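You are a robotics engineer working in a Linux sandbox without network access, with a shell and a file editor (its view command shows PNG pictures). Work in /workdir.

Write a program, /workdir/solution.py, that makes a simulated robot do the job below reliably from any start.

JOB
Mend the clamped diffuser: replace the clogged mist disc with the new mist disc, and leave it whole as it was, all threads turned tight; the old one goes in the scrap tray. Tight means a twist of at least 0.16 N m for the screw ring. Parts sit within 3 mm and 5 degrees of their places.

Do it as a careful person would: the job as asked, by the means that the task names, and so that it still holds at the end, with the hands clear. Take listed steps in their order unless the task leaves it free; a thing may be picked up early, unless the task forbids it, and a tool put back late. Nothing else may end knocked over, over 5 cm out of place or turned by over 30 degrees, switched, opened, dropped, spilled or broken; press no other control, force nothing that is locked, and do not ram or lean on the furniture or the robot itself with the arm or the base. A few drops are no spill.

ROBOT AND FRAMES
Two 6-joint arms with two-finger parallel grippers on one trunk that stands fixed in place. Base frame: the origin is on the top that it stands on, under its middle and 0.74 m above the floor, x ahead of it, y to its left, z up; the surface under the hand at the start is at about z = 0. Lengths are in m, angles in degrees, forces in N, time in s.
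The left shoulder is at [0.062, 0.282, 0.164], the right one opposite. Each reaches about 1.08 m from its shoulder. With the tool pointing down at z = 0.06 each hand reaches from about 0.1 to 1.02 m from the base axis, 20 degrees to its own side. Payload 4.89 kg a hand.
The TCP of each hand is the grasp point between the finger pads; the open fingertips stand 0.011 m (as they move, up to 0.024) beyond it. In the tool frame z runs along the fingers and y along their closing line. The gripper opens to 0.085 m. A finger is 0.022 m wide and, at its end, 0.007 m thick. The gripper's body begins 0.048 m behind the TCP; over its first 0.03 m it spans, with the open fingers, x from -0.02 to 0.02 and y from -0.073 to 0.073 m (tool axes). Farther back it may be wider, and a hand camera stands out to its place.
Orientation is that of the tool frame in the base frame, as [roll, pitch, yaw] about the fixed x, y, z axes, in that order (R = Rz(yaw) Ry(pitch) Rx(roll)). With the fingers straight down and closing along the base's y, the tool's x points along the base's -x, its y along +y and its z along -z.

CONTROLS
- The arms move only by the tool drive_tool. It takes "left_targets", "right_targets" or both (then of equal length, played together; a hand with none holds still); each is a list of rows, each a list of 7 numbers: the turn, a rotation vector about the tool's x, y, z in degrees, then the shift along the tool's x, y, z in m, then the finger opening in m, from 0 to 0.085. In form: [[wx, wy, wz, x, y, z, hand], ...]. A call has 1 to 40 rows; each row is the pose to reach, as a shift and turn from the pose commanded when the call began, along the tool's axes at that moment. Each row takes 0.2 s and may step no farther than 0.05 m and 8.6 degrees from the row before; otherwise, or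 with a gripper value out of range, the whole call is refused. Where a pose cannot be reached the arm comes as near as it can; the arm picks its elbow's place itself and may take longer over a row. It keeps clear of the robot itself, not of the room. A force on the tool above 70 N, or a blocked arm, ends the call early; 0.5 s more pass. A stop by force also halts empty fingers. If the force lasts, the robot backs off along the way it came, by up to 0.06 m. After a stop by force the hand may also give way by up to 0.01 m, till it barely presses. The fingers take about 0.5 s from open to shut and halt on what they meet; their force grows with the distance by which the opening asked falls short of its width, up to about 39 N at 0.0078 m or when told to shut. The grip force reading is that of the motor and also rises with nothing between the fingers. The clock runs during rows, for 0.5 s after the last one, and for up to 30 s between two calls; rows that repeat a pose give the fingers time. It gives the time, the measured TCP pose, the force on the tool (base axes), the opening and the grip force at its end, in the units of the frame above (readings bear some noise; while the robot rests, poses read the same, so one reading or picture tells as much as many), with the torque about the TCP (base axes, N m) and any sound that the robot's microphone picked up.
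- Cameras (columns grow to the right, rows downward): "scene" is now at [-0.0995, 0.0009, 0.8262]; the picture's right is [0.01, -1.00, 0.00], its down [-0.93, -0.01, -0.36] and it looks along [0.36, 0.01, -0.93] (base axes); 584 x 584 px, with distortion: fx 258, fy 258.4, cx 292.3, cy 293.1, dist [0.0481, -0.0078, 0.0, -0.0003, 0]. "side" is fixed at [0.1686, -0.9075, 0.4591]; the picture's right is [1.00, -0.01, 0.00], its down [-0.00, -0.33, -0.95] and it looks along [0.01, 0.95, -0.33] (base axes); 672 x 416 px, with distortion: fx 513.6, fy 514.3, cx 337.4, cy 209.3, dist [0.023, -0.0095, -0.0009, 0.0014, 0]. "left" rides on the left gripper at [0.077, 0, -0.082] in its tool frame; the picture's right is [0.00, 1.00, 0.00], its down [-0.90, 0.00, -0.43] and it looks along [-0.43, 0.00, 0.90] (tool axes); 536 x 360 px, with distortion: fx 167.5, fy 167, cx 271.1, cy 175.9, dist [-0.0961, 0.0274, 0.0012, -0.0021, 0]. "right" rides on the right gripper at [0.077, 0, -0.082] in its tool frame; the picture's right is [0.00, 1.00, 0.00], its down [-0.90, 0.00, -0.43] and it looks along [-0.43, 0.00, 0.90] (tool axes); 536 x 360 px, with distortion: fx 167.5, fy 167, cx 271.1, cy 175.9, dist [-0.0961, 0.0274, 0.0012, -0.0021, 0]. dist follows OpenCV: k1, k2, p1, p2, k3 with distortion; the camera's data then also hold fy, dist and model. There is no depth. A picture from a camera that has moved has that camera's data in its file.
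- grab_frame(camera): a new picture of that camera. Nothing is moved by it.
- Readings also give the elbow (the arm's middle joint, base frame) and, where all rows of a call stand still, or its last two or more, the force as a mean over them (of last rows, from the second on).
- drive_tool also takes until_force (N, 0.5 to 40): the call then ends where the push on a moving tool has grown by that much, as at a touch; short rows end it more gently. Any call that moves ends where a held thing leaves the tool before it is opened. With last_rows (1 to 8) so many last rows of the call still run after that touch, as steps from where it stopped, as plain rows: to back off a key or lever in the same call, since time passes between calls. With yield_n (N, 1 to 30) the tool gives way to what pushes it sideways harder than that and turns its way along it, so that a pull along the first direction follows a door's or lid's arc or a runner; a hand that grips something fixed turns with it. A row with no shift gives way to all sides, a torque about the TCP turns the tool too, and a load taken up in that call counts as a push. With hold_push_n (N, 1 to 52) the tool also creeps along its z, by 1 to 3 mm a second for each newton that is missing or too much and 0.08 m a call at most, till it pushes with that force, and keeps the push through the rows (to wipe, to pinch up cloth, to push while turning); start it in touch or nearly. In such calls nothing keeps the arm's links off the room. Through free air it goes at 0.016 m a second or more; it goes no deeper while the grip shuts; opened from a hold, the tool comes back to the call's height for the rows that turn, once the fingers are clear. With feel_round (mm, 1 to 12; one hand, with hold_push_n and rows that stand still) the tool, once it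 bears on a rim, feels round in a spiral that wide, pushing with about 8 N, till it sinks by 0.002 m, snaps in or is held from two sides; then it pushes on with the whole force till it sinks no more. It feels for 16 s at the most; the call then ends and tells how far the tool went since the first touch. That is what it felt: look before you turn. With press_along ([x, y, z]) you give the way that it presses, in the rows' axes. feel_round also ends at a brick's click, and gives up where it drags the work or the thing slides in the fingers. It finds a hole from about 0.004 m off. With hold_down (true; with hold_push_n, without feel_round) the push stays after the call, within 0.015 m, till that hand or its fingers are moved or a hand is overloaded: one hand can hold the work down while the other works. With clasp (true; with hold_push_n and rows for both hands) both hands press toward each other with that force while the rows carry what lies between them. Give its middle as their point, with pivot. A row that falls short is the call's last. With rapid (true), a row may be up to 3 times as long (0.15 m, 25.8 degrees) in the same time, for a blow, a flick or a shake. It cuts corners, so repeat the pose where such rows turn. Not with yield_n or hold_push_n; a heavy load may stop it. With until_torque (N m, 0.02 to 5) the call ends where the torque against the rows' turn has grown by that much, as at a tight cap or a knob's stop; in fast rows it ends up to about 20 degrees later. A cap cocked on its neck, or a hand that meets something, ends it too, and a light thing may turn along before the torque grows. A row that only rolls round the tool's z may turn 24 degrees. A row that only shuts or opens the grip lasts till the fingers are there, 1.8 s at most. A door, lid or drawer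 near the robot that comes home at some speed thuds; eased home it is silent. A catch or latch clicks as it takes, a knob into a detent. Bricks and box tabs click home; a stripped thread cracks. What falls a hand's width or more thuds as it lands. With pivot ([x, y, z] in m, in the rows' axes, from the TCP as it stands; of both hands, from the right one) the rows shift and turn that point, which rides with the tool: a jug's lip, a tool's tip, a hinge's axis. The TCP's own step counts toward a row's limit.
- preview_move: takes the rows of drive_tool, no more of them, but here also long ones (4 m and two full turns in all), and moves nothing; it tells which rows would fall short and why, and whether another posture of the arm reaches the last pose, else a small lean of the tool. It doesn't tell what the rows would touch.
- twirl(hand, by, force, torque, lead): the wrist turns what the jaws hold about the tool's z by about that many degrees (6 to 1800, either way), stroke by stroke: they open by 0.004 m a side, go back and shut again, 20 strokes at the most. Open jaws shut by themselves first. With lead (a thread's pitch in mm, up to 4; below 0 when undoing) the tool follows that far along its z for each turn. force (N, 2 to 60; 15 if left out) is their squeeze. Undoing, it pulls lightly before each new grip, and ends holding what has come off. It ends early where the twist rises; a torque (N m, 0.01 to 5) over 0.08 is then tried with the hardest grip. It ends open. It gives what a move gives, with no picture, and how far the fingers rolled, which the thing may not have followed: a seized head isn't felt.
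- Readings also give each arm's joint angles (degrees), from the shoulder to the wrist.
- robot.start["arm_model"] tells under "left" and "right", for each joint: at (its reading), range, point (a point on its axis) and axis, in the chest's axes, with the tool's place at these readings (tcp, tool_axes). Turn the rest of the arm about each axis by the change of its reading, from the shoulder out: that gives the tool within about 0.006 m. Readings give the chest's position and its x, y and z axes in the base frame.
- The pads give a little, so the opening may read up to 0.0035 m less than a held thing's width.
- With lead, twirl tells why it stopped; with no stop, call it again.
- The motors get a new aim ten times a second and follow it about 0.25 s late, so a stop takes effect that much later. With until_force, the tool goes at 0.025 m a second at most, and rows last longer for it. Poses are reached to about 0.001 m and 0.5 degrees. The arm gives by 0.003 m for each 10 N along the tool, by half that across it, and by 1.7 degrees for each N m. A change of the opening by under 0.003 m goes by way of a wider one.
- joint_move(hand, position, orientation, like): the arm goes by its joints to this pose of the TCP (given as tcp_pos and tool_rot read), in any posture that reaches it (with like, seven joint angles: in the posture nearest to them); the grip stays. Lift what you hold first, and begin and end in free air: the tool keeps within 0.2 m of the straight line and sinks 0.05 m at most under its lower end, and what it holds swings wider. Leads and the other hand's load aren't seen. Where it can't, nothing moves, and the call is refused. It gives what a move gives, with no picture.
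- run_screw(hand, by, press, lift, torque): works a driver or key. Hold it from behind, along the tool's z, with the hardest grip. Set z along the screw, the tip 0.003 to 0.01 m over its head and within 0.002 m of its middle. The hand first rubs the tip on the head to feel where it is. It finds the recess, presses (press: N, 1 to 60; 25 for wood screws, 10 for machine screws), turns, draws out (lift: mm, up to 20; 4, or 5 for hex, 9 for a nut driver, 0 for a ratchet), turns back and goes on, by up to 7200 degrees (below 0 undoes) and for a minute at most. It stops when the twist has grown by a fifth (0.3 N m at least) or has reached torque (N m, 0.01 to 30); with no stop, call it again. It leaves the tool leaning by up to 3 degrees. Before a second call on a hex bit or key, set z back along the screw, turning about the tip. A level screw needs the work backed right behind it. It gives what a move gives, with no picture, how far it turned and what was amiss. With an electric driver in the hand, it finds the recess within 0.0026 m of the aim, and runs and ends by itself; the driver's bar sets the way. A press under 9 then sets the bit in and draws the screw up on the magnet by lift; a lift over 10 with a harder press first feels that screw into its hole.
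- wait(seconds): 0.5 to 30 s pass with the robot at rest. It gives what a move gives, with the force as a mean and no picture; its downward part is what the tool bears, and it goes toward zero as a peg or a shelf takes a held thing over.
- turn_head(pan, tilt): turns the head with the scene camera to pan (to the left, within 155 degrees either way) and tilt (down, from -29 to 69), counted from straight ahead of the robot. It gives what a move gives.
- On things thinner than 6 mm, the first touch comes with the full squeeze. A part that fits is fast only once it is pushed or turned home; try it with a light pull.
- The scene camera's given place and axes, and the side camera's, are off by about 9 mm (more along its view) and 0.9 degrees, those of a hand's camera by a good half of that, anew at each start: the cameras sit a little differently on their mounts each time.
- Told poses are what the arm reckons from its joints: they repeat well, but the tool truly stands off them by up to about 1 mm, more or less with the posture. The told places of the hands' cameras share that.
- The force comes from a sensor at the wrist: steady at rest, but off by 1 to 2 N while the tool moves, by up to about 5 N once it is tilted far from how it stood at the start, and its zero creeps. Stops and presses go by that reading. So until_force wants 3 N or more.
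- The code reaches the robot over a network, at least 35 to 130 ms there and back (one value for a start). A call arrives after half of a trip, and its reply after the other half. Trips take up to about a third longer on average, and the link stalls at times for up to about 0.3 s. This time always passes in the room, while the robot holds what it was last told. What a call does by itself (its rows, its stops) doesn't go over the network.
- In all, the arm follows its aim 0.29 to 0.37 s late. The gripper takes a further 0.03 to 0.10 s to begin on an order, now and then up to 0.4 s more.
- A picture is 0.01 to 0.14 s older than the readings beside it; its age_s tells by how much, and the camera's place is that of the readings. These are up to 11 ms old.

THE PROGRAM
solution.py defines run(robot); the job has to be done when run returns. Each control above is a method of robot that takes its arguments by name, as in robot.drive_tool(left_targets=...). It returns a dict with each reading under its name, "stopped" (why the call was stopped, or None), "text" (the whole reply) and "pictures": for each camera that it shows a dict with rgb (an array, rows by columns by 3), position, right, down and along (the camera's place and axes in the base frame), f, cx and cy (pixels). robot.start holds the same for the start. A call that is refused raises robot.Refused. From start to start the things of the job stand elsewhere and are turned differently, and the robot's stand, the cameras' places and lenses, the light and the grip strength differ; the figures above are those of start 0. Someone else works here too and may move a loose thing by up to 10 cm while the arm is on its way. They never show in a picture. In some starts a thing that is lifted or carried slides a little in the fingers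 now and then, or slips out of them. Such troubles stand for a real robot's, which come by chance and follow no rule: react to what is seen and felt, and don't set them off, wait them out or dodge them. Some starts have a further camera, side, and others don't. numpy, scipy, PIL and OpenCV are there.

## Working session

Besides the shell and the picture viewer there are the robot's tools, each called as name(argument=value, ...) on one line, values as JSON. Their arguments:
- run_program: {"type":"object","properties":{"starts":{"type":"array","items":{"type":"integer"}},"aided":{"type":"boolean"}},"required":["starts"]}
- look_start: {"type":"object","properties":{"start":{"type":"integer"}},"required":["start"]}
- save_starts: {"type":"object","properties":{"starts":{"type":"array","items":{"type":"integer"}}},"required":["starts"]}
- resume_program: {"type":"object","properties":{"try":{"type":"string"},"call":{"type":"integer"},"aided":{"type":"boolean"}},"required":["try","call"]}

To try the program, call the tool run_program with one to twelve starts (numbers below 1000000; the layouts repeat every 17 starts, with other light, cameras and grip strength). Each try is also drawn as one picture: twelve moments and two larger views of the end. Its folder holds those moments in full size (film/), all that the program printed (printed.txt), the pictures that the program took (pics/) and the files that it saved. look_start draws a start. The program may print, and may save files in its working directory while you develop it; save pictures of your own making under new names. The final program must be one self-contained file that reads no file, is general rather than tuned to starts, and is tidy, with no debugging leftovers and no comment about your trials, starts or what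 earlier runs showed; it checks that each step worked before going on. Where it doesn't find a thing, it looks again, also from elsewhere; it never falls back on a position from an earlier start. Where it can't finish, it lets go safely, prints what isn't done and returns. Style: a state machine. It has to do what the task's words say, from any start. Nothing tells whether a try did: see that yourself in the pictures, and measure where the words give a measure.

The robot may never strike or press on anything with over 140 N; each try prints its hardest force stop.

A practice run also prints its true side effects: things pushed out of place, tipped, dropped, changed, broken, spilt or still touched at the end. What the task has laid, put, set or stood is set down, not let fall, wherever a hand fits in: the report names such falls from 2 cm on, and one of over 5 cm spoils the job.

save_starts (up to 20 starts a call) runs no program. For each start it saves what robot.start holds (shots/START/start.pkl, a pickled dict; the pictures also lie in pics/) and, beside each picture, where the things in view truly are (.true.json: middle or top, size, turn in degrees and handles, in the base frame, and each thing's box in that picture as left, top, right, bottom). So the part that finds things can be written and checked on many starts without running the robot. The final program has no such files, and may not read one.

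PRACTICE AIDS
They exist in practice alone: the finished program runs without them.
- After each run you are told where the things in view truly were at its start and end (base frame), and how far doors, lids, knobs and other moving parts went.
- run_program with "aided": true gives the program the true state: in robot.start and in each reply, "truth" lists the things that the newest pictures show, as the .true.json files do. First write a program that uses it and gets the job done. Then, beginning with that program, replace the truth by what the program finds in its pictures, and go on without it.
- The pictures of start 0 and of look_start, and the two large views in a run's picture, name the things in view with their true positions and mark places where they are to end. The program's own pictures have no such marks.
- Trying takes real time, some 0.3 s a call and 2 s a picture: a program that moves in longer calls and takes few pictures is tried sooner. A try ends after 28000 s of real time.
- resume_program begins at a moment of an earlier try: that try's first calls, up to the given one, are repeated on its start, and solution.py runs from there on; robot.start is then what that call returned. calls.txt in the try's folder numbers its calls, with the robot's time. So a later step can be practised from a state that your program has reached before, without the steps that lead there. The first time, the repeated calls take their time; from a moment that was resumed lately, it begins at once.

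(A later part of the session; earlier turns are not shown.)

```bash
cd /workdir/work; cat p0_head.py p1_parts.py p2_geom.py
```

```text
"""Mends the clamped diffuser: the clogged mist disc is replaced with the new one.

A state machine leads through the job.  All things are found with the hand
cameras, which are calibrated on the diffuser itself.  A hand's pose is
(x, y, z, yaw, lean): the tool points down, is turned by yaw and, where room
is short, leans about its closing line.  Lengths are in m, angles in degrees.
"""
from collections import Counter
from contextlib import suppress
from dataclasses import dataclass, replace
from functools import cache, cached_property

import cv2
import numpy as np
from scipy import ndimage
from scipy.optimize import least_squares
from scipy.spatial.distance import cdist
from scipy.spatial.transform import Rotation


# --------------------------------------------------------------------- parts

@dataclass(frozen=True)
class Circle:
    """A round edge, and how far to both sides of its nearest point it is seen from above and from below."""
    radius: float
    height: float
    above: float = 180.0
    below: float = 0.0

    def points(self):
        """Rows of radius, height, angle from the eye, whether seen from above and from below, whether straight."""
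        arc = max(self.above, self.below)
        angles = np.linspace(-arc, arc, int(arc / 180 * (24 + 1000 * self.radius)))
        return [(self.radius, self.height, a, abs(a) < self.above, abs(a) < self.below, False) for a in angles]


@dataclass(frozen=True)
class Wall:
    """The two straight edges of a cylinder."""
    radius: float
    low: float
    high: float

    def points(self):
        heights = np.arange(self.low + 0.002, self.high - 0.001, 0.003)
        return [(self.radius, height, angle, True, True, True) for angle in (-80, 80) for height in heights]


@dataclass(frozen=True)
class Part:
    """A round part.  Heights count from its foot; seat is the foot's height in the diffuser.

    It is held at its waist, with the TCP at the height grasp.  Of its edges,
    the circles are enough to know it by while it stands upright.
    """
    name: str
    colour: str
    radius: float
    height: float
    seat: float
    waist: float
    grasp: float
    circles: tuple
    other_edges: tuple

    @property
    def edges(self):
        return self.circles + self.other_edges

    @cached_property
    def profile(self):
        """The radii of its circles and their heights above the waist."""
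        return np.array([(edge.radius, edge.height - self.waist) for edge in self.edges if isinstance(edge, Circle)]).T

    @property
    def span(self):
        """How far it reaches from its waist in any direction."""
        return np.hypot(*self.profile).max()

    def depth(self, axes):
        """How far it reaches down from its waist when its top points along axes."""
        radii, heights = self.profile
        return (radii * np.linalg.norm(axes[..., :2], axis=-1, keepdims=True) - heights * axes[..., 2:]).max(-1)


CHIMNEY = Part("chimney", "plain", radius=0.030, height=0.064, seat=0.076, waist=0.016, grasp=0.031,
               circles=(Circle(0.0096, 0.064), Circle(0.0127, 0.064, 180, 70), Circle(0.0295, 0.0315, 130, 70)),
               other_edges=(Circle(0.0295, 0.0, 70, 180), Circle(0.0265, 0.0, 0, 180),
                            Wall(0.0295, 0.0, 0.0315), Wall(0.0127, 0.046, 0.064)))
RING = Part("screw ring", "plain", radius=0.023, height=0.022, seat=0.079, waist=0.011, grasp=0.0285,
            circles=(Circle(0.0087, 0.022), Circle(0.0219, 0.022, 180, 60), Circle(0.0222, 0.0, 60, 180)),
            other_edges=(Circle(0.018, 0.0, 0, 180), Wall(0.0225, 0.0, 0.022)))
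OLD_DISC = Part("clogged disc", "brown", radius=0.012, height=0.018, seat=0.080, waist=0.009, grasp=0.0335,
                circles=(Circle(0.0119, 0.018, 180, 70), Circle(0.0112, 0.0, 70, 180)),
                other_edges=(Wall(0.0117, 0.0, 0.018),))
NEW_DISC = replace(OLD_DISC, name="new disc", colour="blue", circles=(Circle(0.0086, 0.018), *OLD_DISC.circles))
BODY_RADIUS, NECK_TOP = 0.042, 0.087
BODY = (Circle(BODY_RADIUS, 0.0833), Circle(0.0325, 0.0833))
THREAD_PITCH_MM, THREAD_LENGTH = 2, 0.006
TIGHT = 0.28
TRAY_RADIUS, TRAY_FLOOR, TRAY_RIM = 0.064, 0.004, 0.025


# ------------------------------------------------------------ robot and room

UP, LEVEL = np.eye(3)[2], np.eye(3)[:2]
SIGN = {"left": 1, "right": -1}
OTHER = {"left": "right", "right": "left"}
ARM_BASE = {side: np.array([0.06, 0.42 * sign]) for side, sign in SIGN.items()}
SHOULDER_Z, UPPER_ARM, FOREARM = 0.164, 0.425, 0.392
TOOL_OFFSET, WRIST_LENGTH, TOOL_LENGTH = 0.134, 0.1, 0.242
NEAREST, LONGEST_SPAN = 0.258, 0.79
WIDE_OPEN, EYE = 0.085, np.array([0.077, 0.0, -0.082])
TALLEST, TABLE_RIM, HIGH_Z, FAR = 0.29, 0.14, 0.4, 0.36
AMPLE, SELF_GUARD = 0.025, 0.012
UPPER_BALLS, LOWER_BALLS, HAND_BALLS = slice(12), slice(12, None), slice(34, None)
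CAMERA_BALLS, BULKY_BALLS = slice(40, 42), slice(12, 42)
LEAN_UP, LEAN_DOWN = 50, -40


def level(degrees):
    angle = np.radians(degrees)
    return np.stack([np.cos(angle), np.sin(angle), 0 * angle], axis=-1)


def unit(vectors):
    return vectors / (np.linalg.norm(vectors, axis=-1, keepdims=True) + 1e-12)


def tool_frame(poses):
    """The tool's axes as columns, for one pose or many."""
    poses = np.asarray(poses, float)
    return Rotation.from_euler("ZY", poses[..., 3:] + [0, 180], degrees=True).as_matrix()


def heading(side, points):
    """The way an arm faces when its last joint is over a point."""
    offset = np.asarray(points)[..., :2] - ARM_BASE[side]
    distance = np.maximum(np.linalg.norm(offset, axis=-1), TOOL_OFFSET)
    return np.degrees(np.arctan2(offset[..., 1], offset[..., 0]) + SIGN[side] * np.arcsin(TOOL_OFFSET / distance))


def upright(side, point, wrist=0.0):
    """The pose at a point with the tool straight down, turned by wrist against the arm."""
    return np.r_[point, heading(side, point) + wrist, 0.0]


def resting_pose(side, outward):
    """A pose high above the table, with the arm turned away from the middle."""
    facing = SIGN[side] * outward
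    offset = 0.45 * level(facing) + TOOL_OFFSET * level(facing - SIGN[side] * 90)
    return np.r_[ARM_BASE[side] + offset[:2], HIGH_Z, facing, 0.0]


def shifted(pose, shift):
    return pose + np.r_[shift, 0.0, 0.0]


def wrapped(degrees):
    return (degrees + 180) % 360 - 180


@dataclass(frozen=True)
class Place:
    """How a part rests: as if stood at foot and then tipped about its waist by tilt, towards yaw if that is given."""
    foot: np.ndarray
    tilt: float = 0.0
    yaw: float = None

    @classmethod
    def of(cls, part, waist, axis):
        foot, tilt = waist - part.waist * UP, np.degrees(np.arccos(axis[2]))
        if abs(tilt - 90) > 83:
            return cls(foot, 180.0 * (tilt > 90))
        return cls(foot, tilt, np.degrees(np.arctan2(axis[1], axis[0])))

    @classmethod
    def lying(cls, part, floor, tilt):
        return cls(floor + (part.depth(cls(floor, tilt).axis) - part.waist) * UP, tilt)

    @property
    def axis(self):
        return -tool_frame([0, 0, 0, self.yaw or 0, self.tilt])[:, 2]

    @property
    def on_table(self):
        return self.foot[2] < 0.06

    def skew(self, yaw, lean):
        """The angle between the part and a hand that takes it."""
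        opposite = self.yaw is not None and abs(wrapped(yaw - self.yaw)) > 90
        return wrapped((-self.tilt if opposite else self.tilt) - lean)


def grasp_pose(part, place, yaw, lean=0.0):
    """The pose that holds a part; askew, the fingers reach past its axis and keep off the end that it stands on."""
    skew = np.radians(place.skew(yaw, lean))
    waist = (part.grasp - part.waist) * UP + 0.004 * abs(np.sin(skew)) * np.array([np.sin(2 * skew), 0, np.cos(2 * skew)])
    return np.r_[place.foot + part.waist * UP - tool_frame([0, 0, 0, yaw, lean]) @ waist, yaw, lean]


def best_rest(skew):
    """The tilt nearest to upright at which a part held at skew can be set down, and the hand's lean for it."""
    return next((tilt, wrapped(tilt - skew)) for tilt in (0, 90, -90, 180)
                if LEAN_DOWN - 3 <= wrapped(tilt - skew) <= LEAN_UP + 3)


def hover_pose(part, grasp, gap=0.045):
    """The pose, back along the fingers from a grasp, from which the part is looked at."""
    return shifted(grasp, (part.grasp - part.height - gap) * tool_frame(grasp)[:, 2])


def subdivide(side, corners, step):
    """Poses on arcs round the arm's base from corner to corner, the first corner left out."""
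    poses = []
    for a, b in zip(corners, corners[1:]):
        ends = [complex(*(pose[:2] - ARM_BASE[side])) for pose in (a, b)]
        radii, angles = np.abs(ends), np.angle(ends)
        length = np.linalg.norm([radii.max() * np.ptp(angles), np.ptp(radii), b[2] - a[2]])
        count = int(np.ceil(max(length / step, np.linalg.norm(b[3:] - a[3:]) / 8.0) - 1e-6))
        for t in np.linspace(0, 1, count + 1)[1:]:
            offset = (radii @ [1 - t, t]) * np.exp(1j * (angles @ [1 - t, t]))
            poses.append(np.r_[ARM_BASE[side] + [offset.real, offset.imag], a[2:] + t * (b[2:] - a[2:])])
    return np.array(poses or corners[-1:])


def arm_balls(side, poses, opening, load=None):
    """Balls that cover an arm and its load: centres (poses, balls, 3), radii, and which poses it can take."""
    poses = np.atleast_2d(poses)
    tcp = poses[:, :3]
    x, y, z = np.moveaxis(tool_frame(poses), -1, 0)
    last_joint = tcp - TOOL_LENGTH * z
    facing = heading(side, last_joint)
    ahead, inward = level(facing), level(facing - 90 * SIGN[side])
    onward = SIGN[side] * np.cross(inward, z)
    onward /= np.linalg.norm(onward, axis=1, keepdims=True)
    shoulder = np.r_[ARM_BASE[side], SHOULDER_Z] + 0 * tcp
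    wrist = last_joint - WRIST_LENGTH * onward - TOOL_OFFSET * inward
    out, rise = ((wrist - shoulder) * ahead).sum(1), wrist[:, 2] - SHOULDER_Z
    span = np.hypot(out, rise)
    slant = np.arctan2(out, rise) - np.arccos(np.clip(
        (UPPER_ARM ** 2 + span ** 2 - FOREARM ** 2) / (2 * UPPER_ARM * span), -1, 1))
    elbow = shoulder + UPPER_ARM * (np.sin(slant)[:, None] * ahead + np.cos(slant)[:, None] * UP)
    links = [
        (shoulder + 0.06 * inward, shoulder + 0.155 * inward, 0.066, 3),
        (shoulder + 0.138 * inward, elbow + 0.138 * inward, 0.056, 9),
        (elbow + 0.155 * inward, elbow, 0.064, 4),
        (elbow, wrist, 0.044, 9),
        (wrist - 0.015 * inward, wrist + TOOL_OFFSET * inward, 0.045, 5),
        (wrist + TOOL_OFFSET * inward - 0.02 * onward, last_joint, 0.045, 4),
        (tcp - 0.26 * z, tcp - 0.085 * z, 0.042, 6),
    ]
    balls = [(a + t * (b - a), radius) for a, b, radius, count in links for t in np.linspace(0, 1, count)]
    balls += [(tcp + 0.085 * x - 0.098 * z, 0.026), (tcp - 0.034 * x - 0.075 * z, 0.026)]
    tip = 0.024 - 0.013 * (opening / WIDE_OPEN) ** 3
    for way in (-y, y):
        finger = tcp + way * opening / 2
        balls += [(finger + 0.002 * way + (tip - 0.011) * z, 0.011),
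                  (finger + 0.006 * way - 0.008 * z, 0.012),
                  (finger + 0.010 * way - 0.030 * z, 0.016),
                  (tcp + (0.034 + opening / 4) * way - 0.062 * z, 0.02)]
    if load:
        balls.append((tcp + (load.grasp - 0.7 * load.radius) * z, 1.2 * load.radius))
    distance = np.linalg.norm(last_joint[:, :2] - ARM_BASE[side], axis=1)
    possible = ((distance >= NEAREST) & (span <= LONGEST_SPAN) & (np.abs(facing) < 160)
                & (np.abs(poses[:, 3] - facing) < 162))
    return np.stack([centre for centre, _ in balls], axis=1), np.array([r for _, r in balls]), possible


def post_distance(points, x, y, radius, top):
    """Signed distance from an upright cylinder that stands on the table."""
    aside = np.hypot(points[..., 0] - x, points[..., 1] - y) - radius
    above = points[..., 2] - top
    return np.hypot(np.maximum(aside, 0), np.maximum(above, 0)) + np.minimum(np.maximum(aside, above), 0)


def mast_distance(points):
    """Distance from the robot's camera mast: its foot, its bracket, its pole and its head."""
    foot = post_distance(points, 0.0, 0.0, 0.05, 0.08)
    beyond = np.abs(points - [-0.02, 0.0, 0.1]) - [0.096, 0.029, 0.017]
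    bracket = np.linalg.norm(np.maximum(beyond, 0), axis=-1) + np.minimum(beyond.max(-1), 0)
    root, way = np.array([-0.003, 0.0, 0.115]), np.array([-0.218, 0.0, 0.976])
    along = np.clip((points - root) @ way, 0, 0.7)
    pole = np.linalg.norm(points - root - along[..., None] * way, axis=-1) - 0.021
    head = np.linalg.norm(points - [-0.15, 0.0, 0.8], axis=-1) - 0.12
    return np.minimum.reduce([foot, bracket, pole, head])


class Room:
    """What stands in the arms' way: the robot, the job's things (posts) and other clutter."""

    CELL = 0.01
    CORNER = np.array([-0.5, -0.8, 0.0])
    SHAPE = (120, 160, 34)

    def __init__(self):
        self.points = self.CORNER + self.CELL * np.moveaxis(np.indices(self.SHAPE), 0, -1)
        self.empty = np.zeros(self.SHAPE, bool)
        self.covered = np.zeros(self.SHAPE[:2], bool)
        self.posts = {}
        self.arms = {}
        self.clutter = np.ones(self.SHAPE)
        self.bare = np.zeros(self.SHAPE[:2])
        self.mapped = np.zeros(self.SHAPE[:2], bool)

    def carve(self, view):
        """Notes what a new view shows: all is empty through which it sees the table."""
        table = ndimage.binary_erosion(view.table).astype(np.float32)
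        ground = self.points[:, :, 0]
        self.empty[~self.empty] = sample(table, view.project(self.points[~self.empty])) > 0.5
        self.covered |= (sample(1 - table, view.project(ground)) > 0.5) & ~view.hidden_by_arms(ground)

    def map_clutter(self):
        """Takes for clutter what covers the table but is not known, and for a rim what lies beyond its far edges."""
        bare = self.empty[:, :, 0]
        patches, _ = ndimage.label(ndimage.binary_opening(bare, iterations=2))
        seen = (patches == 1 + np.argmax(np.bincount(patches.ravel(), minlength=2)[1:])).astype(np.uint8)
        top = cv2.fillConvexPoly(seen, cv2.convexHull(cv2.findNonZero(seen)), 1) > 0
        posts = [(0.0, 0.0, 0.05, 1.0), *[(*base, 0.08, 1.0) for base in ARM_BASE.values()], *self.posts.values()]
        known = np.minimum.reduce([post_distance(self.points[:, :, 0], *post) for post in posts]) < 0.035
        footprint = ndimage.binary_opening(top & self.covered & ~bare & ~known, iterations=2)
        heights = np.minimum(np.cumprod(~self.empty, axis=2).sum(2) * self.CELL, TALLEST) * footprint
        beyond = ~top & (post_distance(self.points[:, :, 0], *self.posts["body"]) > FAR)
        heights = ndimage.maximum_filter(np.maximum(heights, TABLE_RIM * beyond), size=7) * ~known
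        filled = (self.points[..., 2] < heights[..., None] - 1e-6) & ~self.empty
        if filled.any():
            self.clutter = self.CELL * (ndimage.distance_transform_edt(~filled) - 0.5)
        self.bare = self.CELL * ndimage.distance_transform_edt(bare)
        self.mapped = top & ndimage.binary_fill_holes(ndimage.binary_dilation(seen, iterations=3) | known)

    def sightings(self, views, part):
        """The points on the table and on the diffuser where the views show a part's colour, the likeliest first."""
        ground = self.points[:, :, 0]
        away = post_distance(ground, *self.posts["body"])
        raised = away < 0
        floors = ground + np.where(raised, OLD_DISC.seat, 0.0)[..., None] * UP
        points = floors + (part.depth(UP) + 0.005) * UP
        free = self.mapped & (self.distance(points, ignore=("tray", "clamp")) > 0)
        points, votes, voters = points[free], np.zeros(free.shape), np.ones(free.shape)
        for view in views:
            alike = sample(view.likeness(part), view.project(points), outside=np.nan)
            seen = ~np.isnan(alike) & self.in_sight(view.position, points) & ~view.hidden_by_arms(points)
            votes[free] += np.where(seen, alike, 0)
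            voters[free] += seen
        trust = np.select([raised, self.bare > 0], [0.55, 1.0], 0.25 if part.colour == "plain" else 1.0)
        scores = ndimage.gaussian_filter(np.maximum(votes / voters, 0) * trust, 0.45 * part.radius / self.CELL)
        peaks = free & (scores > 0.04) & (scores == ndimage.maximum_filter(scores, size=7))
        return floors[peaks][np.argsort(-scores[peaks] / (1 + (away[peaks] / 0.3) ** 2))]

    def in_sight(self, eyes, points):
        """Which points have nothing solid between them and the eyes."""
        way = points + unit(eyes - points) * np.arange(0.03, 0.3, 0.015)[:, None, None]
        return ~((self.distance(way, ignore=("tray", "clamp")) < 0) & (way[..., 2] < eyes[..., 2])).any(0)

    def distance(self, points, ignore=()):
        """Distance of points from all that stands on the table."""
        cells = np.moveaxis((points - self.CORNER) / self.CELL, -1, 0)
        found = [mast_distance(points), ndimage.map_coordinates(self.clutter, cells, order=1, cval=1.0)]
        found += [post_distance(points, *post) for name, post in self.posts.items() if name not in ignore]
        return np.minimum.reduce(found)

    def clearance(self, side, poses, opening, load=None, ignore=(), other_pose=None):
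        """For each pose, the gap between the arm and the nearest obstacle."""
        other = OTHER[side]
        centres, radii, possible = arm_balls(side, poses, opening, load)
        theirs, their_radii, _ = arm_balls(other, self.arms[other] if other_pose is None else other_pose, WIDE_OPEN)
        to_arm = np.minimum.reduce([
            (cdist(centres.reshape(-1, 3), theirs[0]) - their_radii).min(1).reshape(centres.shape[:2]),
            post_distance(centres, *ARM_BASE[other], 0.076, 0.1),
            post_distance(centres, *ARM_BASE[other], 0.064, 0.24)]) - radii
        hand, upper = centres[:, HAND_BALLS], centres[:, UPPER_BALLS]
        to_self = np.minimum((np.linalg.norm(hand[:, :, None] - upper[:, None], axis=-1) - radii[UPPER_BALLS]).min(2),
                             post_distance(hand, *ARM_BASE[side], 0.076, 0.1)) - radii[HAND_BALLS]
        to_things = self.distance(centres[:, LOWER_BALLS], ignore) - radii[LOWER_BALLS]
        to_table = centres[:, BULKY_BALLS, 2] - radii[BULKY_BALLS]
        gaps = np.c_[to_things, to_table, to_arm - SELF_GUARD, to_self - SELF_GUARD].min(1)
        return np.where(possible, gaps, -1.0)

    def route(self, side, start, goal, opening, load=None):
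        """The corners of a low, short and clear way from start to goal (up, across, down), or None."""
        ends = sorted([start[2], goal[2]])
        heights = [ends[1], *[z for z in (0.11, 0.14, 0.17, 0.21, 0.27, 0.33, HIGH_Z) if z > ends[0]], ends[0]]
        at_ends = self.clearance(side, [start, goal], opening, load)
        needed, wanted = np.clip(at_ends.min() - 0.003, -0.05, 0.004), np.clip(at_ends.min(), 0.012, AMPLE)
        if at_ends[1] < needed:
            return None
        detours = [np.array([x, y]) for x in (0.14, 0.22, 0.30, 0.40) for y in np.arange(-0.3, 0.31, 0.1)]
        best_cost, best = np.inf, None
        for via in [None] + detours:
            for z in heights:
                corners = [start, *[np.r_[end[:2], max(z, end[2]), end[3:]] for end in (start, goal)], goal]
                if via is not None:
                    before, after = np.linalg.norm(via - start[:2]), np.linalg.norm(via - goal[:2])
                    corners.insert(2, np.r_[via, z, (after * start[3:] + before * goal[3:]) / (before + after + 1e-9)])
                legs = np.diff(np.array(corners)[:, :3], axis=0)
                cost = np.linalg.norm(legs[:, :2], axis=1).sum() + np.abs(legs[:, 2]).sum() + 0.02 * (via is not None)
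                if cost >= best_cost - 0.002:
                    continue
                gaps = self.clearance(side, subdivide(side, corners, 0.015), opening, load)
                cost += 0.5 * (np.maximum(1 - gaps / wanted, 0) ** 2).sum()
                if cost < best_cost and gaps.min() > needed:
                    best_cost, best = cost, corners[1:]
        return best or self.winding_route(side, start, goal, opening, load, needed)

    def winding_route(self, side, start, goal, opening, load, needed):
        """Corners found by growing random trees of clear moves from start and from goal until they meet, or None."""
        def clear(path, corner):
            gaps = self.clearance(side, subdivide(side, [path[-1], corner], 0.015), opening, load)
            return bool(gaps.min() > (needed if len(path) == 1 else 0.004))

        random, scale = np.random.default_rng(0), np.array([0.06, 0.06, 0.06, 40, 16])
        bounds = [-1, -1, min(start[2], goal[2]) + 0.04, -360, LEAN_DOWN], [1, 1, HIGH_Z + 0.05, 360, LEAN_UP]
        trees = [[start]], [[goal]]
        for tree in trees * 600:
            corner = np.clip(tree[random.integers(len(tree))][-1] + scale * random.normal(size=5), *bounds)
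            if self.clearance(side, corner, opening, load)[0] > 0.008:
                paths = [min(paths, key=lambda path: np.linalg.norm((path[-1] - corner) / scale)) for paths in trees]
                joined = [clear(path, corner) for path in paths]
                if all(joined):
                    return [*paths[0][1:], corner, *reversed(paths[1])]
                if any(joined):
                    trees[joined[1]].append([*paths[joined[1]], corner])
        return None
```

```bash
cd /workdir/work; cat p3_vision.py p4_hand.py
```

```text
# -------------------------------------------------------------------- vision

def sample(image, pixels, outside=0.0):
    """An image's values at pixels (..., 2), interpolated."""
    flat = np.clip(pixels, -9, 9999).reshape(-1, 2).astype(np.float32)
    grid = np.resize(flat, (len(flat) // 1024 + 1, 1024, 2))
    values = cv2.remap(image, grid, None, cv2.INTER_LINEAR, borderValue=(outside,) * 4)
    return values.reshape(-1, *image.shape[2:])[:len(flat)].reshape(pixels.shape[:-1] + image.shape[2:])


def across_to(ways):
    """Directions in a picture, turned by a right angle."""
    return ways[..., ::-1] * [-1, 1]


@cache
def edge_points(edges):
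    """The columns of the points of all edges."""
    return np.array([point for edge in edges for point in edge.points()]).T


class Camera:
    """What is learnt about a hand's camera: its colour cast and the error of its mount."""

    def __init__(self):
        self.table_colour = None
        self.mount = np.zeros(6)

    def learn_table(self, views):
        """Takes the commonest colour on the ground before the robot for the table's."""
        ground = np.stack(np.meshgrid(np.arange(-0.05, 0.3, 0.005), np.arange(-0.35, 0.35, 0.005), [0.0]), -1)
        colours = np.concatenate([sample(cv2.GaussianBlur(view.rgb, (0, 0), 1), view.project(ground)).reshape(-1, 3)
                                  for view in views])
        colours = colours[colours[:, 1] > 45] + 6
        self.table_colour = np.median(colours / colours[:, 1:2], axis=0)


class View:
    """One picture of a hand's camera, with colours told against the table's colour."""

    def __init__(self, picture, camera, arms):
        self.camera, self.arms = camera, dict(arms)
        self.rgb = picture["rgb"].astype(np.float32)
        self.told_position = np.array(picture["position"], float)
        self.told_axes = Rotation.from_matrix([picture[axis] for axis in ("right", "down", "along")]).as_matrix()
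        self.focal = np.array([picture["f"], picture.get("fy", picture["f"])])
        self.centre = np.array([picture["cx"], picture["cy"]])
        self.distortion = np.array(picture.get("dist", np.zeros(5)), float)
        self.blurred = {}

    @property
    def position(self):
        return self.told_position + self.camera.mount[:3] @ self.told_axes

    @property
    def axes(self):
        return Rotation.from_rotvec(self.camera.mount[3:]).as_matrix() @ self.told_axes

    def project(self, points):
        """Pixels of points (..., 3); points out of sight get pixels far outside."""
        local = (points - self.position) @ self.axes.T
        depth = np.maximum(local[..., 2], 1e-3)
        x, y = local[..., 0] / depth, local[..., 1] / depth
        k1, k2, p1, p2, k3 = self.distortion
        r2 = np.minimum(x * x + y * y, 4.0)
        radial = 1 + r2 * (k1 + r2 * (k2 + r2 * k3))
        bent = np.stack([x * radial + 2 * p1 * x * y + p2 * (r2 + 2 * x * x),
                         y * radial + 2 * p2 * x * y + p1 * (r2 + 2 * y * y)], axis=-1)
        return np.where((r2 < 4.0)[..., None], bent * self.focal + self.centre, -99.0)

    def at_height(self, pixels, z):
        """The points (x, y) at height z that pixels show."""
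        lens = np.array([[self.focal[0], 0, self.centre[0]], [0, self.focal[1], self.centre[1]], [0, 0, 1]])
        plain = cv2.undistortPoints(pixels.reshape(-1, 1, 2).astype(float), lens, self.distortion)[:, 0]
        rays = np.c_[plain, np.ones(len(plain))] @ self.axes
        return self.position[:2] + rays[:, :2] * (self.position[2] - z) / np.maximum(-rays[:, 2:], 1e-3)

    def hidden_by_arms(self, points):
        """Which of the points (..., 3) have an arm in their line of sight."""
        rays, hidden = unit(points - self.position), False
        for side, pose in self.arms.items():
            centres, radii, _ = arm_balls(side, pose, WIDE_OPEN)
            base = [[*ARM_BASE[side], z] for z in (0.02, 0.1, 0.17)]
            centres = np.r_[np.delete(centres[0], CAMERA_BALLS, axis=0), base] - self.position
            radii = np.r_[np.delete(radii, CAMERA_BALLS), [0.076] * 3] + 0.015
            along = np.maximum(rays @ centres.T, 0)
            hidden |= ((centres ** 2).sum(1) - along ** 2 < radii ** 2).any(-1)
        return hidden

    @cached_property
    def balanced(self):
        gain = self.camera.table_colour.mean() / self.camera.table_colour
        return cv2.GaussianBlur(self.rgb * gain.astype(np.float32), (0, 0), 0.7)

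    @cached_property
    def tint(self):
        """Brightness, and how much redder and bluer than the table each pixel is."""
        smooth = cv2.GaussianBlur(self.balanced, (0, 0), 0.7)
        red, green, blue = np.log(np.moveaxis(smooth, -1, 0) + 6)
        return smooth.mean(-1), red - green, blue - green

    @cached_property
    def table(self):
        light, red, blue = self.tint
        return (np.abs(red + blue + 0.08) < 0.17) & (np.abs(red - blue) < 0.1) & (light > 42)

    def coloured(self, colour):
        """The pixels that have a colour."""
        light, red, blue = self.tint
        usual = np.median(light[self.table]) if self.table.any() else 128
        return {"white": (np.abs(red - blue) < 0.12) & (red + blue > 0.14) & (light > 1.2 * usual),
                "plain": (np.abs(red - blue) < 0.2) & (red + blue > 0.1) & (light > 0.25 * usual),
                "blue": (blue - red > 0.17) & (light > 25),
                "brown": (red - blue > 0.35) & (blue < -0.15) & (light > 25),
                "red": (red > 0.55) & (blue > -0.15)}[colour]

    def likeness(self, part):
        """An image that is 1 where the part's colour is seen and -1 where the table is."""
        return cv2.GaussianBlur(self.coloured(part.colour).astype(np.float32) - self.table, (0, 0), 1.0)

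    def patches(self, colour, radius, height):
        """Where patches of a colour and size lie on the table: rows of (x, y, weight)."""
        mask = cv2.morphologyEx(self.coloured(colour).astype(np.uint8), cv2.MORPH_CLOSE, np.ones((3, 3), np.uint8))
        angles = np.radians(np.arange(0, 360, 10))
        around = np.c_[np.cos(angles), np.sin(angles)] * (1.7 * radius + 0.35 * height + 0.008)
        table, found = self.table.astype(np.float32), []
        for contour in cv2.findContours(mask, cv2.RETR_EXTERNAL, cv2.CHAIN_APPROX_SIMPLE)[0]:
            hull = cv2.convexHull(contour)
            if cv2.contourArea(hull) < 12:
                continue
            patch = cv2.moments(self.at_height(hull, height).astype(np.float32) * 1000)
            size = np.sqrt(patch["m00"] / np.pi) / 1000 / radius
            if 0.6 < size < 1.7:
                middle = np.array([patch["m10"], patch["m01"]]) / patch["m00"] / 1000
                alone = sample(table, self.project((middle + around) @ LEVEL)).mean()
                if alone > 0.3:
                    found.append([*middle, alone * min(size, 1.0) ** 2])
        return np.reshape(found, (-1, 3))

    def colours(self, blur):
        """Brightness and two colour differences: the channels in which edges are sought."""
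        if blur not in self.blurred:
            mix = np.array([[1 / 3, 1 / 3, 1 / 3], [0.8, 0.0, -0.8], [0.6, -1.2, 0.6]], np.float32)
            self.blurred[blur] = ndimage.gaussian_filter(self.balanced @ mix.T, (blur, blur, 0))
        return self.blurred[blur]

    def outline(self, edges, feet, axes):
        """Pixels, normals and weights along the edges of a thing, for one or many feet and axes."""
        radii, heights, angles, above, below, straight = edge_points(edges)
        feet, axes = np.broadcast_arrays(feet, axes)
        sight = self.position - feet
        aside = unit(np.cross(axes, sight))
        frames = np.stack([np.cross(aside, axes), aside, axes], axis=-2)
        points = feet[..., None, :] + (radii[:, None] * level(angles) + heights[:, None] * UP) @ frames
        tangents = np.where(straight[:, None], UP, level(angles + 90)) @ frames
        pixels = self.project(points)
        along = self.project(points + 1e-4 * tangents) - pixels
        lengths = np.linalg.norm(along, axis=-1) + 1e-9
        shown = np.where((sight * axes).sum(-1, keepdims=True) > heights, above, below)
        return pixels, across_to(along) / lengths[..., None], shown * lengths / lengths.max(-1, keepdims=True)

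    def contrast(self, pixels, ways, blur=0):
        """How much the colour changes across pixels in the given directions."""
        colours, step = self.colours(blur), (0.75 + blur) * ways
        return np.linalg.norm(sample(colours, pixels + step) - sample(colours, pixels - step), axis=-1)

    def support(self, pixels, normals, blur=0):
        """How well the picture's edges agree with each point of an outline."""
        across, along = (self.contrast(pixels, ways, blur) for ways in (normals, across_to(normals)))
        return np.sqrt(across + 2) - np.sqrt(along + 2)

    def nearest_edges(self, pixels, normals, reach):
        """The edge points within reach (pixels) of an outline, and how clear each is (0 to 1)."""
        steps = np.arange(-reach, reach + 0.01, 0.25)
        trail = pixels[:, None] + normals[:, None] * steps[:, None]
        contrast = ndimage.gaussian_filter(self.contrast(trail, normals[:, None]), (0.6, 1.2), mode="nearest")
        rows, best = np.arange(len(pixels)), contrast.argmax(1)
        peak = np.clip(best, 1, len(steps) - 2)
        before, top, after = (contrast[rows, peak + k] for k in (-1, 0, 1))
        shift = steps[peak] + 0.125 * np.clip((before - after) / (before - 2 * top + after - 1e-9), -2, 2)
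        found = pixels + normals * shift[:, None]
        return found, (best == peak) * np.clip((top - self.contrast(found, across_to(normals))) / 12, 0, 1)

    def agreement(self, edges, foot, axis=UP):
        """The share of a thing's outline that lies on clear edges."""
        pixels, normals, weights = self.outline(edges, foot, axis)
        found, clear = self.nearest_edges(pixels, normals, 1.25)
        return np.average((np.linalg.norm(found - pixels, axis=1) < 0.7) * np.minimum(2 * clear, 1), weights=weights)

    def faces_right(self, waist, axis):
        """Above zero if the end of the new disc that is in sight fits its axis: only its top has a metal middle."""
        facing = unit(self.position - waist) @ axis
        middle = waist + np.sign(facing) * NEW_DISC.waist * axis
        rim = middle + 0.0105 * unit(np.cross(axis, level(np.arange(0, 360, 15)) + 0.01 * UP))
        blue = sample(self.coloured(NEW_DISC.colour).astype(np.float32), self.project(np.r_[[middle], rim]))
        return facing ** 3 * (blue[1:].mean() - 2 * blue[0])


def fit_edges(views, edges, place_of, spread, reaches=(2.0, 1.5, 1.25)):
    """Numbers, near zero within spread, for which a thing's foot and axis, place_of(numbers), suit the pictures."""
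    def outlines(numbers):
        place = place_of(numbers)
        return [view.outline(edges, *place) for view in views]

    def misfit(numbers):
        return np.concatenate([((points - pixels) * normals).sum(1)
                               for points, (pixels, normals, _) in zip(found, outlines(numbers))])

    spread = np.array(spread, float)
    numbers = np.zeros(len(spread))
    for reach in reaches:
        drawn = outlines(numbers)
        found, clear = zip(*[view.nearest_edges(*outline[:2], reach) for view, outline in zip(views, drawn)])
        weights = np.concatenate(clear) * np.concatenate([shown for _, _, shown in drawn])
        numbers = least_squares(lambda x: np.r_[misfit(x) * weights, x / spread], numbers,
                                loss="soft_l1", f_scale=0.3, x_scale=spread).x
    return numbers


def locate(views, edges, foot, ways, extents, axis=UP):
    """The foot of a thing, sought from foot within extents along ways, and how well it fits."""
    ways = np.array(ways, float)
    step = 0.006 * min(np.linalg.norm(view.position - foot - edges[0].height * axis) for view in views)
    offsets = np.stack(np.meshgrid(*[step * np.arange(-(e // step), e // step + 1) for e in extents]), -1)
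    feet = foot + offsets.reshape(-1, len(ways)) @ ways
    scores = 0
    for view in views:
        pixels, normals, weights = view.outline(edges, feet, axis)
        scores += np.average(view.support(pixels, normals), weights=weights, axis=-1)
    best = feet[np.argmax(scores)]
    foot = best + fit_edges(views, edges, lambda x: (best + x @ ways, axis), extents) @ ways
    return foot, np.mean([view.agreement(edges, foot, axis) for view in views])


def recognise(views, part, floor):
    """Finds a part that rests anyhow near a point of its floor: its place, and how well it fits two of the views.

    The best of many random guesses are improved side by side, by ever smaller changes in ever sharper pictures.
    """
    random = np.random.default_rng(0)
    likeness = [view.likeness(part) for view in views]
    waists = floor + random.uniform(-1, 1, (3000, 1, 3)) * (part.radius + 0.012) + part.span * UP
    axes = unit(random.normal(size=waists.shape))
    for blur, scatter, kept in ((3, 0.0, 60), (2, 4.0, 50), (1, 3.0, 40), (1, 2.0, 40), (1, 1.5, 30),
                                (0, 1.2, 30), (0, 1.0, 20), (0, 0.7, 20), (0, 0.4, 20)):
        changes = scatter * random.normal(size=(2, len(axes), 1 + 1500 // len(axes), 3))
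        changes[:, :, 0] = 0
        waists, axes = waists + 0.0006 * changes[0], unit(axes + 0.06 * changes[1])
        lowest = waists[..., 2] - part.depth(axes) - floor[2]
        waists[..., 2] += np.clip(lowest, -0.001 - 0.05 * floor[2], 0.005 + 0.05 * floor[2]) - lowest
        scores = 0
        for view, alike in zip(views, likeness):
            pixels, normals, weights = view.outline(part.edges, waists - part.waist * axes, axes)
            scores += np.average(view.support(pixels, normals, blur) + 0.4 * blur * sample(alike, pixels), -1, weights)
        best = np.argsort(-scores.max(1))[:kept]
        waists, axes = (guesses[best, scores[best].argmax(1), None] for guesses in (waists, axes))
    waist, axis = max(zip(waists[:, 0], axes[:, 0]), key=lambda guess: sum(
        view.agreement(part.edges, guess[0] - part.waist * guess[1], guess[1]) for view in views))
    if (part is OLD_DISC and axis[2] < 0
            or part is NEW_DISC and sum(view.faces_right(waist, axis) for view in views) < 0):
        axis = -axis

    def place_of(numbers):
        turned = unit(axis + numbers[3:])
        return waist + numbers[:3] - part.waist * turned, turned

    foot, top = place_of(fit_edges(views, part.edges, place_of, [0.002] * 3 + [0.1] * 3))
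    fits = sorted(view.agreement(part.edges, foot, top) for view in views)
    return Place.of(part, foot + part.waist * top, top), fits[-2]


def calibrate(views, guess):
    """Learns a camera's mount from views all round the diffuser; gives its foot and the fit."""
    camera = views[0].camera
    camera.mount = np.zeros(6)
    seen = [locate([view], BODY, guess, [*LEVEL, 3 * view.axes[2]], (0.018, 0.018, 0.006))[0] for view in views]
    system = np.concatenate([np.c_[LEVEL.T, -view.axes.T] for view in views])
    first = least_squares(lambda x: system @ x - np.ravel(seen), np.r_[guess[:2], 0, 0, 0],
                          loss="soft_l1", f_scale=0.001, x_scale=0.001).x

    def place_of(numbers):
        camera.mount = np.r_[first[2:], 0, 0, 0] + numbers[2:]
        return (first[:2] + numbers[:2]) @ LEVEL, UP

    foot, _ = place_of(fit_edges(views, BODY, place_of, [0.005] * 5 + [0.008] * 3, (3.0, 2.0, 1.5, 1.25, 1.25)))
    return foot, np.mean([view.agreement(BODY, foot) for view in views])


def likely_places(views, colour, radius, height):
    """The places where the views show a thing, the best attested first."""
    left = np.concatenate([view.patches(colour, radius, height) for view in views])
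    places = []
    while len(left):
        near = cdist(left[:, :2], left[:, :2]) < 0.025 + 0.4 * radius
        group = near[np.argmax(near @ left[:, 2])]
        if left[group, 2].sum() > 0.45:
            places.append(np.average(left[group, :2], axis=0, weights=left[group, 2] ** 2) @ LEVEL)
        left = left[~group]
    return places


# --------------------------------------------------------------------- hands

SQUEEZE, SLACK = 0.0075, 0.018
TOUCH = 6.0
SEEN, RECOGNISED, GLIMPSED = 0.48, 0.43, 0.33


class Trouble(Exception):
    """A step did not work."""


class Lost(Exception):
    """A part is nowhere to be found."""


class Hand:
    """One arm with its gripper and camera; every move starts from the measured pose."""

    def __init__(self, robot, side, room):
        self.robot, self.side, self.room = robot, side, room
        self.camera = Camera()
        self.opening = WIDE_OPEN
        self.outward = None
        self.diffuser = None
        self.load = None
        self.hold = None
        self.skew = 0.0
        self.unreached = []
        self.note(robot.start)

    def note(self, reply):
        """Takes over a reply's readings and notices if the load has gone."""
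        self.stopped = reply.get("stopped") or ""
        self.position = np.array(reply[f"{self.side}_tcp_pos"], float)
        self.frame = Rotation.from_euler("xyz", reply[f"{self.side}_tool_rot"], degrees=True).as_matrix()
        self.width = reply[f"{self.side}_opening"]
        joints = reply[f"{self.side}_joint angles"]
        yaw = np.degrees(np.arctan2(-self.frame[0, 1], self.frame[1, 1]))
        yaw += 360 * round((SIGN[self.side] * (joints[6] - joints[0]) - yaw) / 360)
        self.pose = np.r_[self.position, yaw, np.degrees(np.arcsin(self.frame[2, 0]))]
        self.room.arms[self.side] = self.pose
        if self.load and not self.grips(self.load):
            lost, self.load = self.load, None
            raise Trouble(f"the {lost.name} slipped out of the fingers")

    def grips(self, part):
        return abs(self.width - 2 * part.radius) < 0.004

    @property
    def load_foot(self):
        return self.position + self.frame @ self.hold - self.load.waist * UP

    def drive(self, rows, **options):
        rows = [[*map(float, row), float(self.opening)] for row in rows]
        self.note(self.robot.drive_tool(**{f"{self.side}_targets": rows}, **options))

    def grip(self, opening):
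        if opening != self.opening:
            self.opening = opening
            self.drive(np.zeros((1, 6)))

    def follow(self, corners, step=0.035, **options):
        """Moves through the corners and comes to rest; tells whether it got there."""
        poses, self.outward = subdivide(self.side, [self.pose, *corners], step), None
        while len(poses):
            within = np.cumprod(np.linalg.norm(poses[:38, 3:] - self.pose[3:], axis=1) < 160).sum()
            piece, poses = poses[:within], poses[within:]
            turns = Rotation.from_matrix(self.frame.T @ tool_frame(piece)).as_rotvec(degrees=True)
            rows = np.c_[turns, (piece[:, :3] - self.position) @ self.frame]
            self.drive([*rows, rows[-1], rows[-1]], **options)
            if self.stopped or np.linalg.norm(piece[-1, :3] - self.position) > 0.008:
                return False
        return True

    def travel(self, goal):
        corners = self.room.route(self.side, self.pose, goal, max(self.opening, self.width), self.load)
        if corners is None or not self.follow(corners, 0.035 if self.load else 0.044):
            self.unreached.append(goal)
            raise Trouble(f"the {self.side} arm found no way through")

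    def rise(self, z):
        if self.position[2] < z - 0.002:
            self.follow([shifted(self.pose, (z - self.position[2]) * UP)], 0.015)

    def rest(self, outward):
        if self.outward != outward:
            self.travel(resting_pose(self.side, outward))
            self.outward = outward

    def lower(self, depth):
        """Goes down by at most depth until it surely bears on something; tells whether it does."""
        goal = shifted(self.pose, -depth * UP)
        for _ in range(4):
            before = self.position[2]
            if self.follow([goal], 0.002, until_force=TOUCH):
                return False
            if before - self.position[2] < 0.0008:
                break
        return True

    def twirl(self, degrees, **options):
        """Turns the ring along its thread until the twirl has a reason to stop."""
        self.note(self.robot.twirl(hand=self.side, by=degrees, force=25,
                                   lead=int(np.sign(degrees)) * THREAD_PITCH_MM, **options))
        self.opening = min(self.width, WIDE_OPEN)

    def look(self):
        return View(self.robot.grab_frame(camera=self.side)["pictures"][self.side], self.camera, self.room.arms)

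    def see(self, part, place, extent, least=SEEN):
        """The place of a part that rests as at place and within extent of it, or None."""
        view, tipping = self.look(), part.waist * (UP - place.axis)
        edges = part.edges if place.tilt else part.circles
        foot, quality = locate([view], edges, place.foot + tipping, LEVEL, (extent, extent), place.axis)
        inverted = part is NEW_DISC and view.faces_right(foot + part.waist * place.axis, place.axis) < -0.3
        return replace(place, foot=foot - tipping) if quality > least and not inverted else None

    def watch_load(self):
        """Measures how an upright load has slid in the fingers."""
        ways = [UP, self.frame[:, 1]]
        foot, quality = locate([self.look()], self.load.circles, self.load_foot, ways, (0.009, 0.002))
        if quality > GLIMPSED:
            self.hold = self.hold + (foot - self.load_foot) @ self.frame
```

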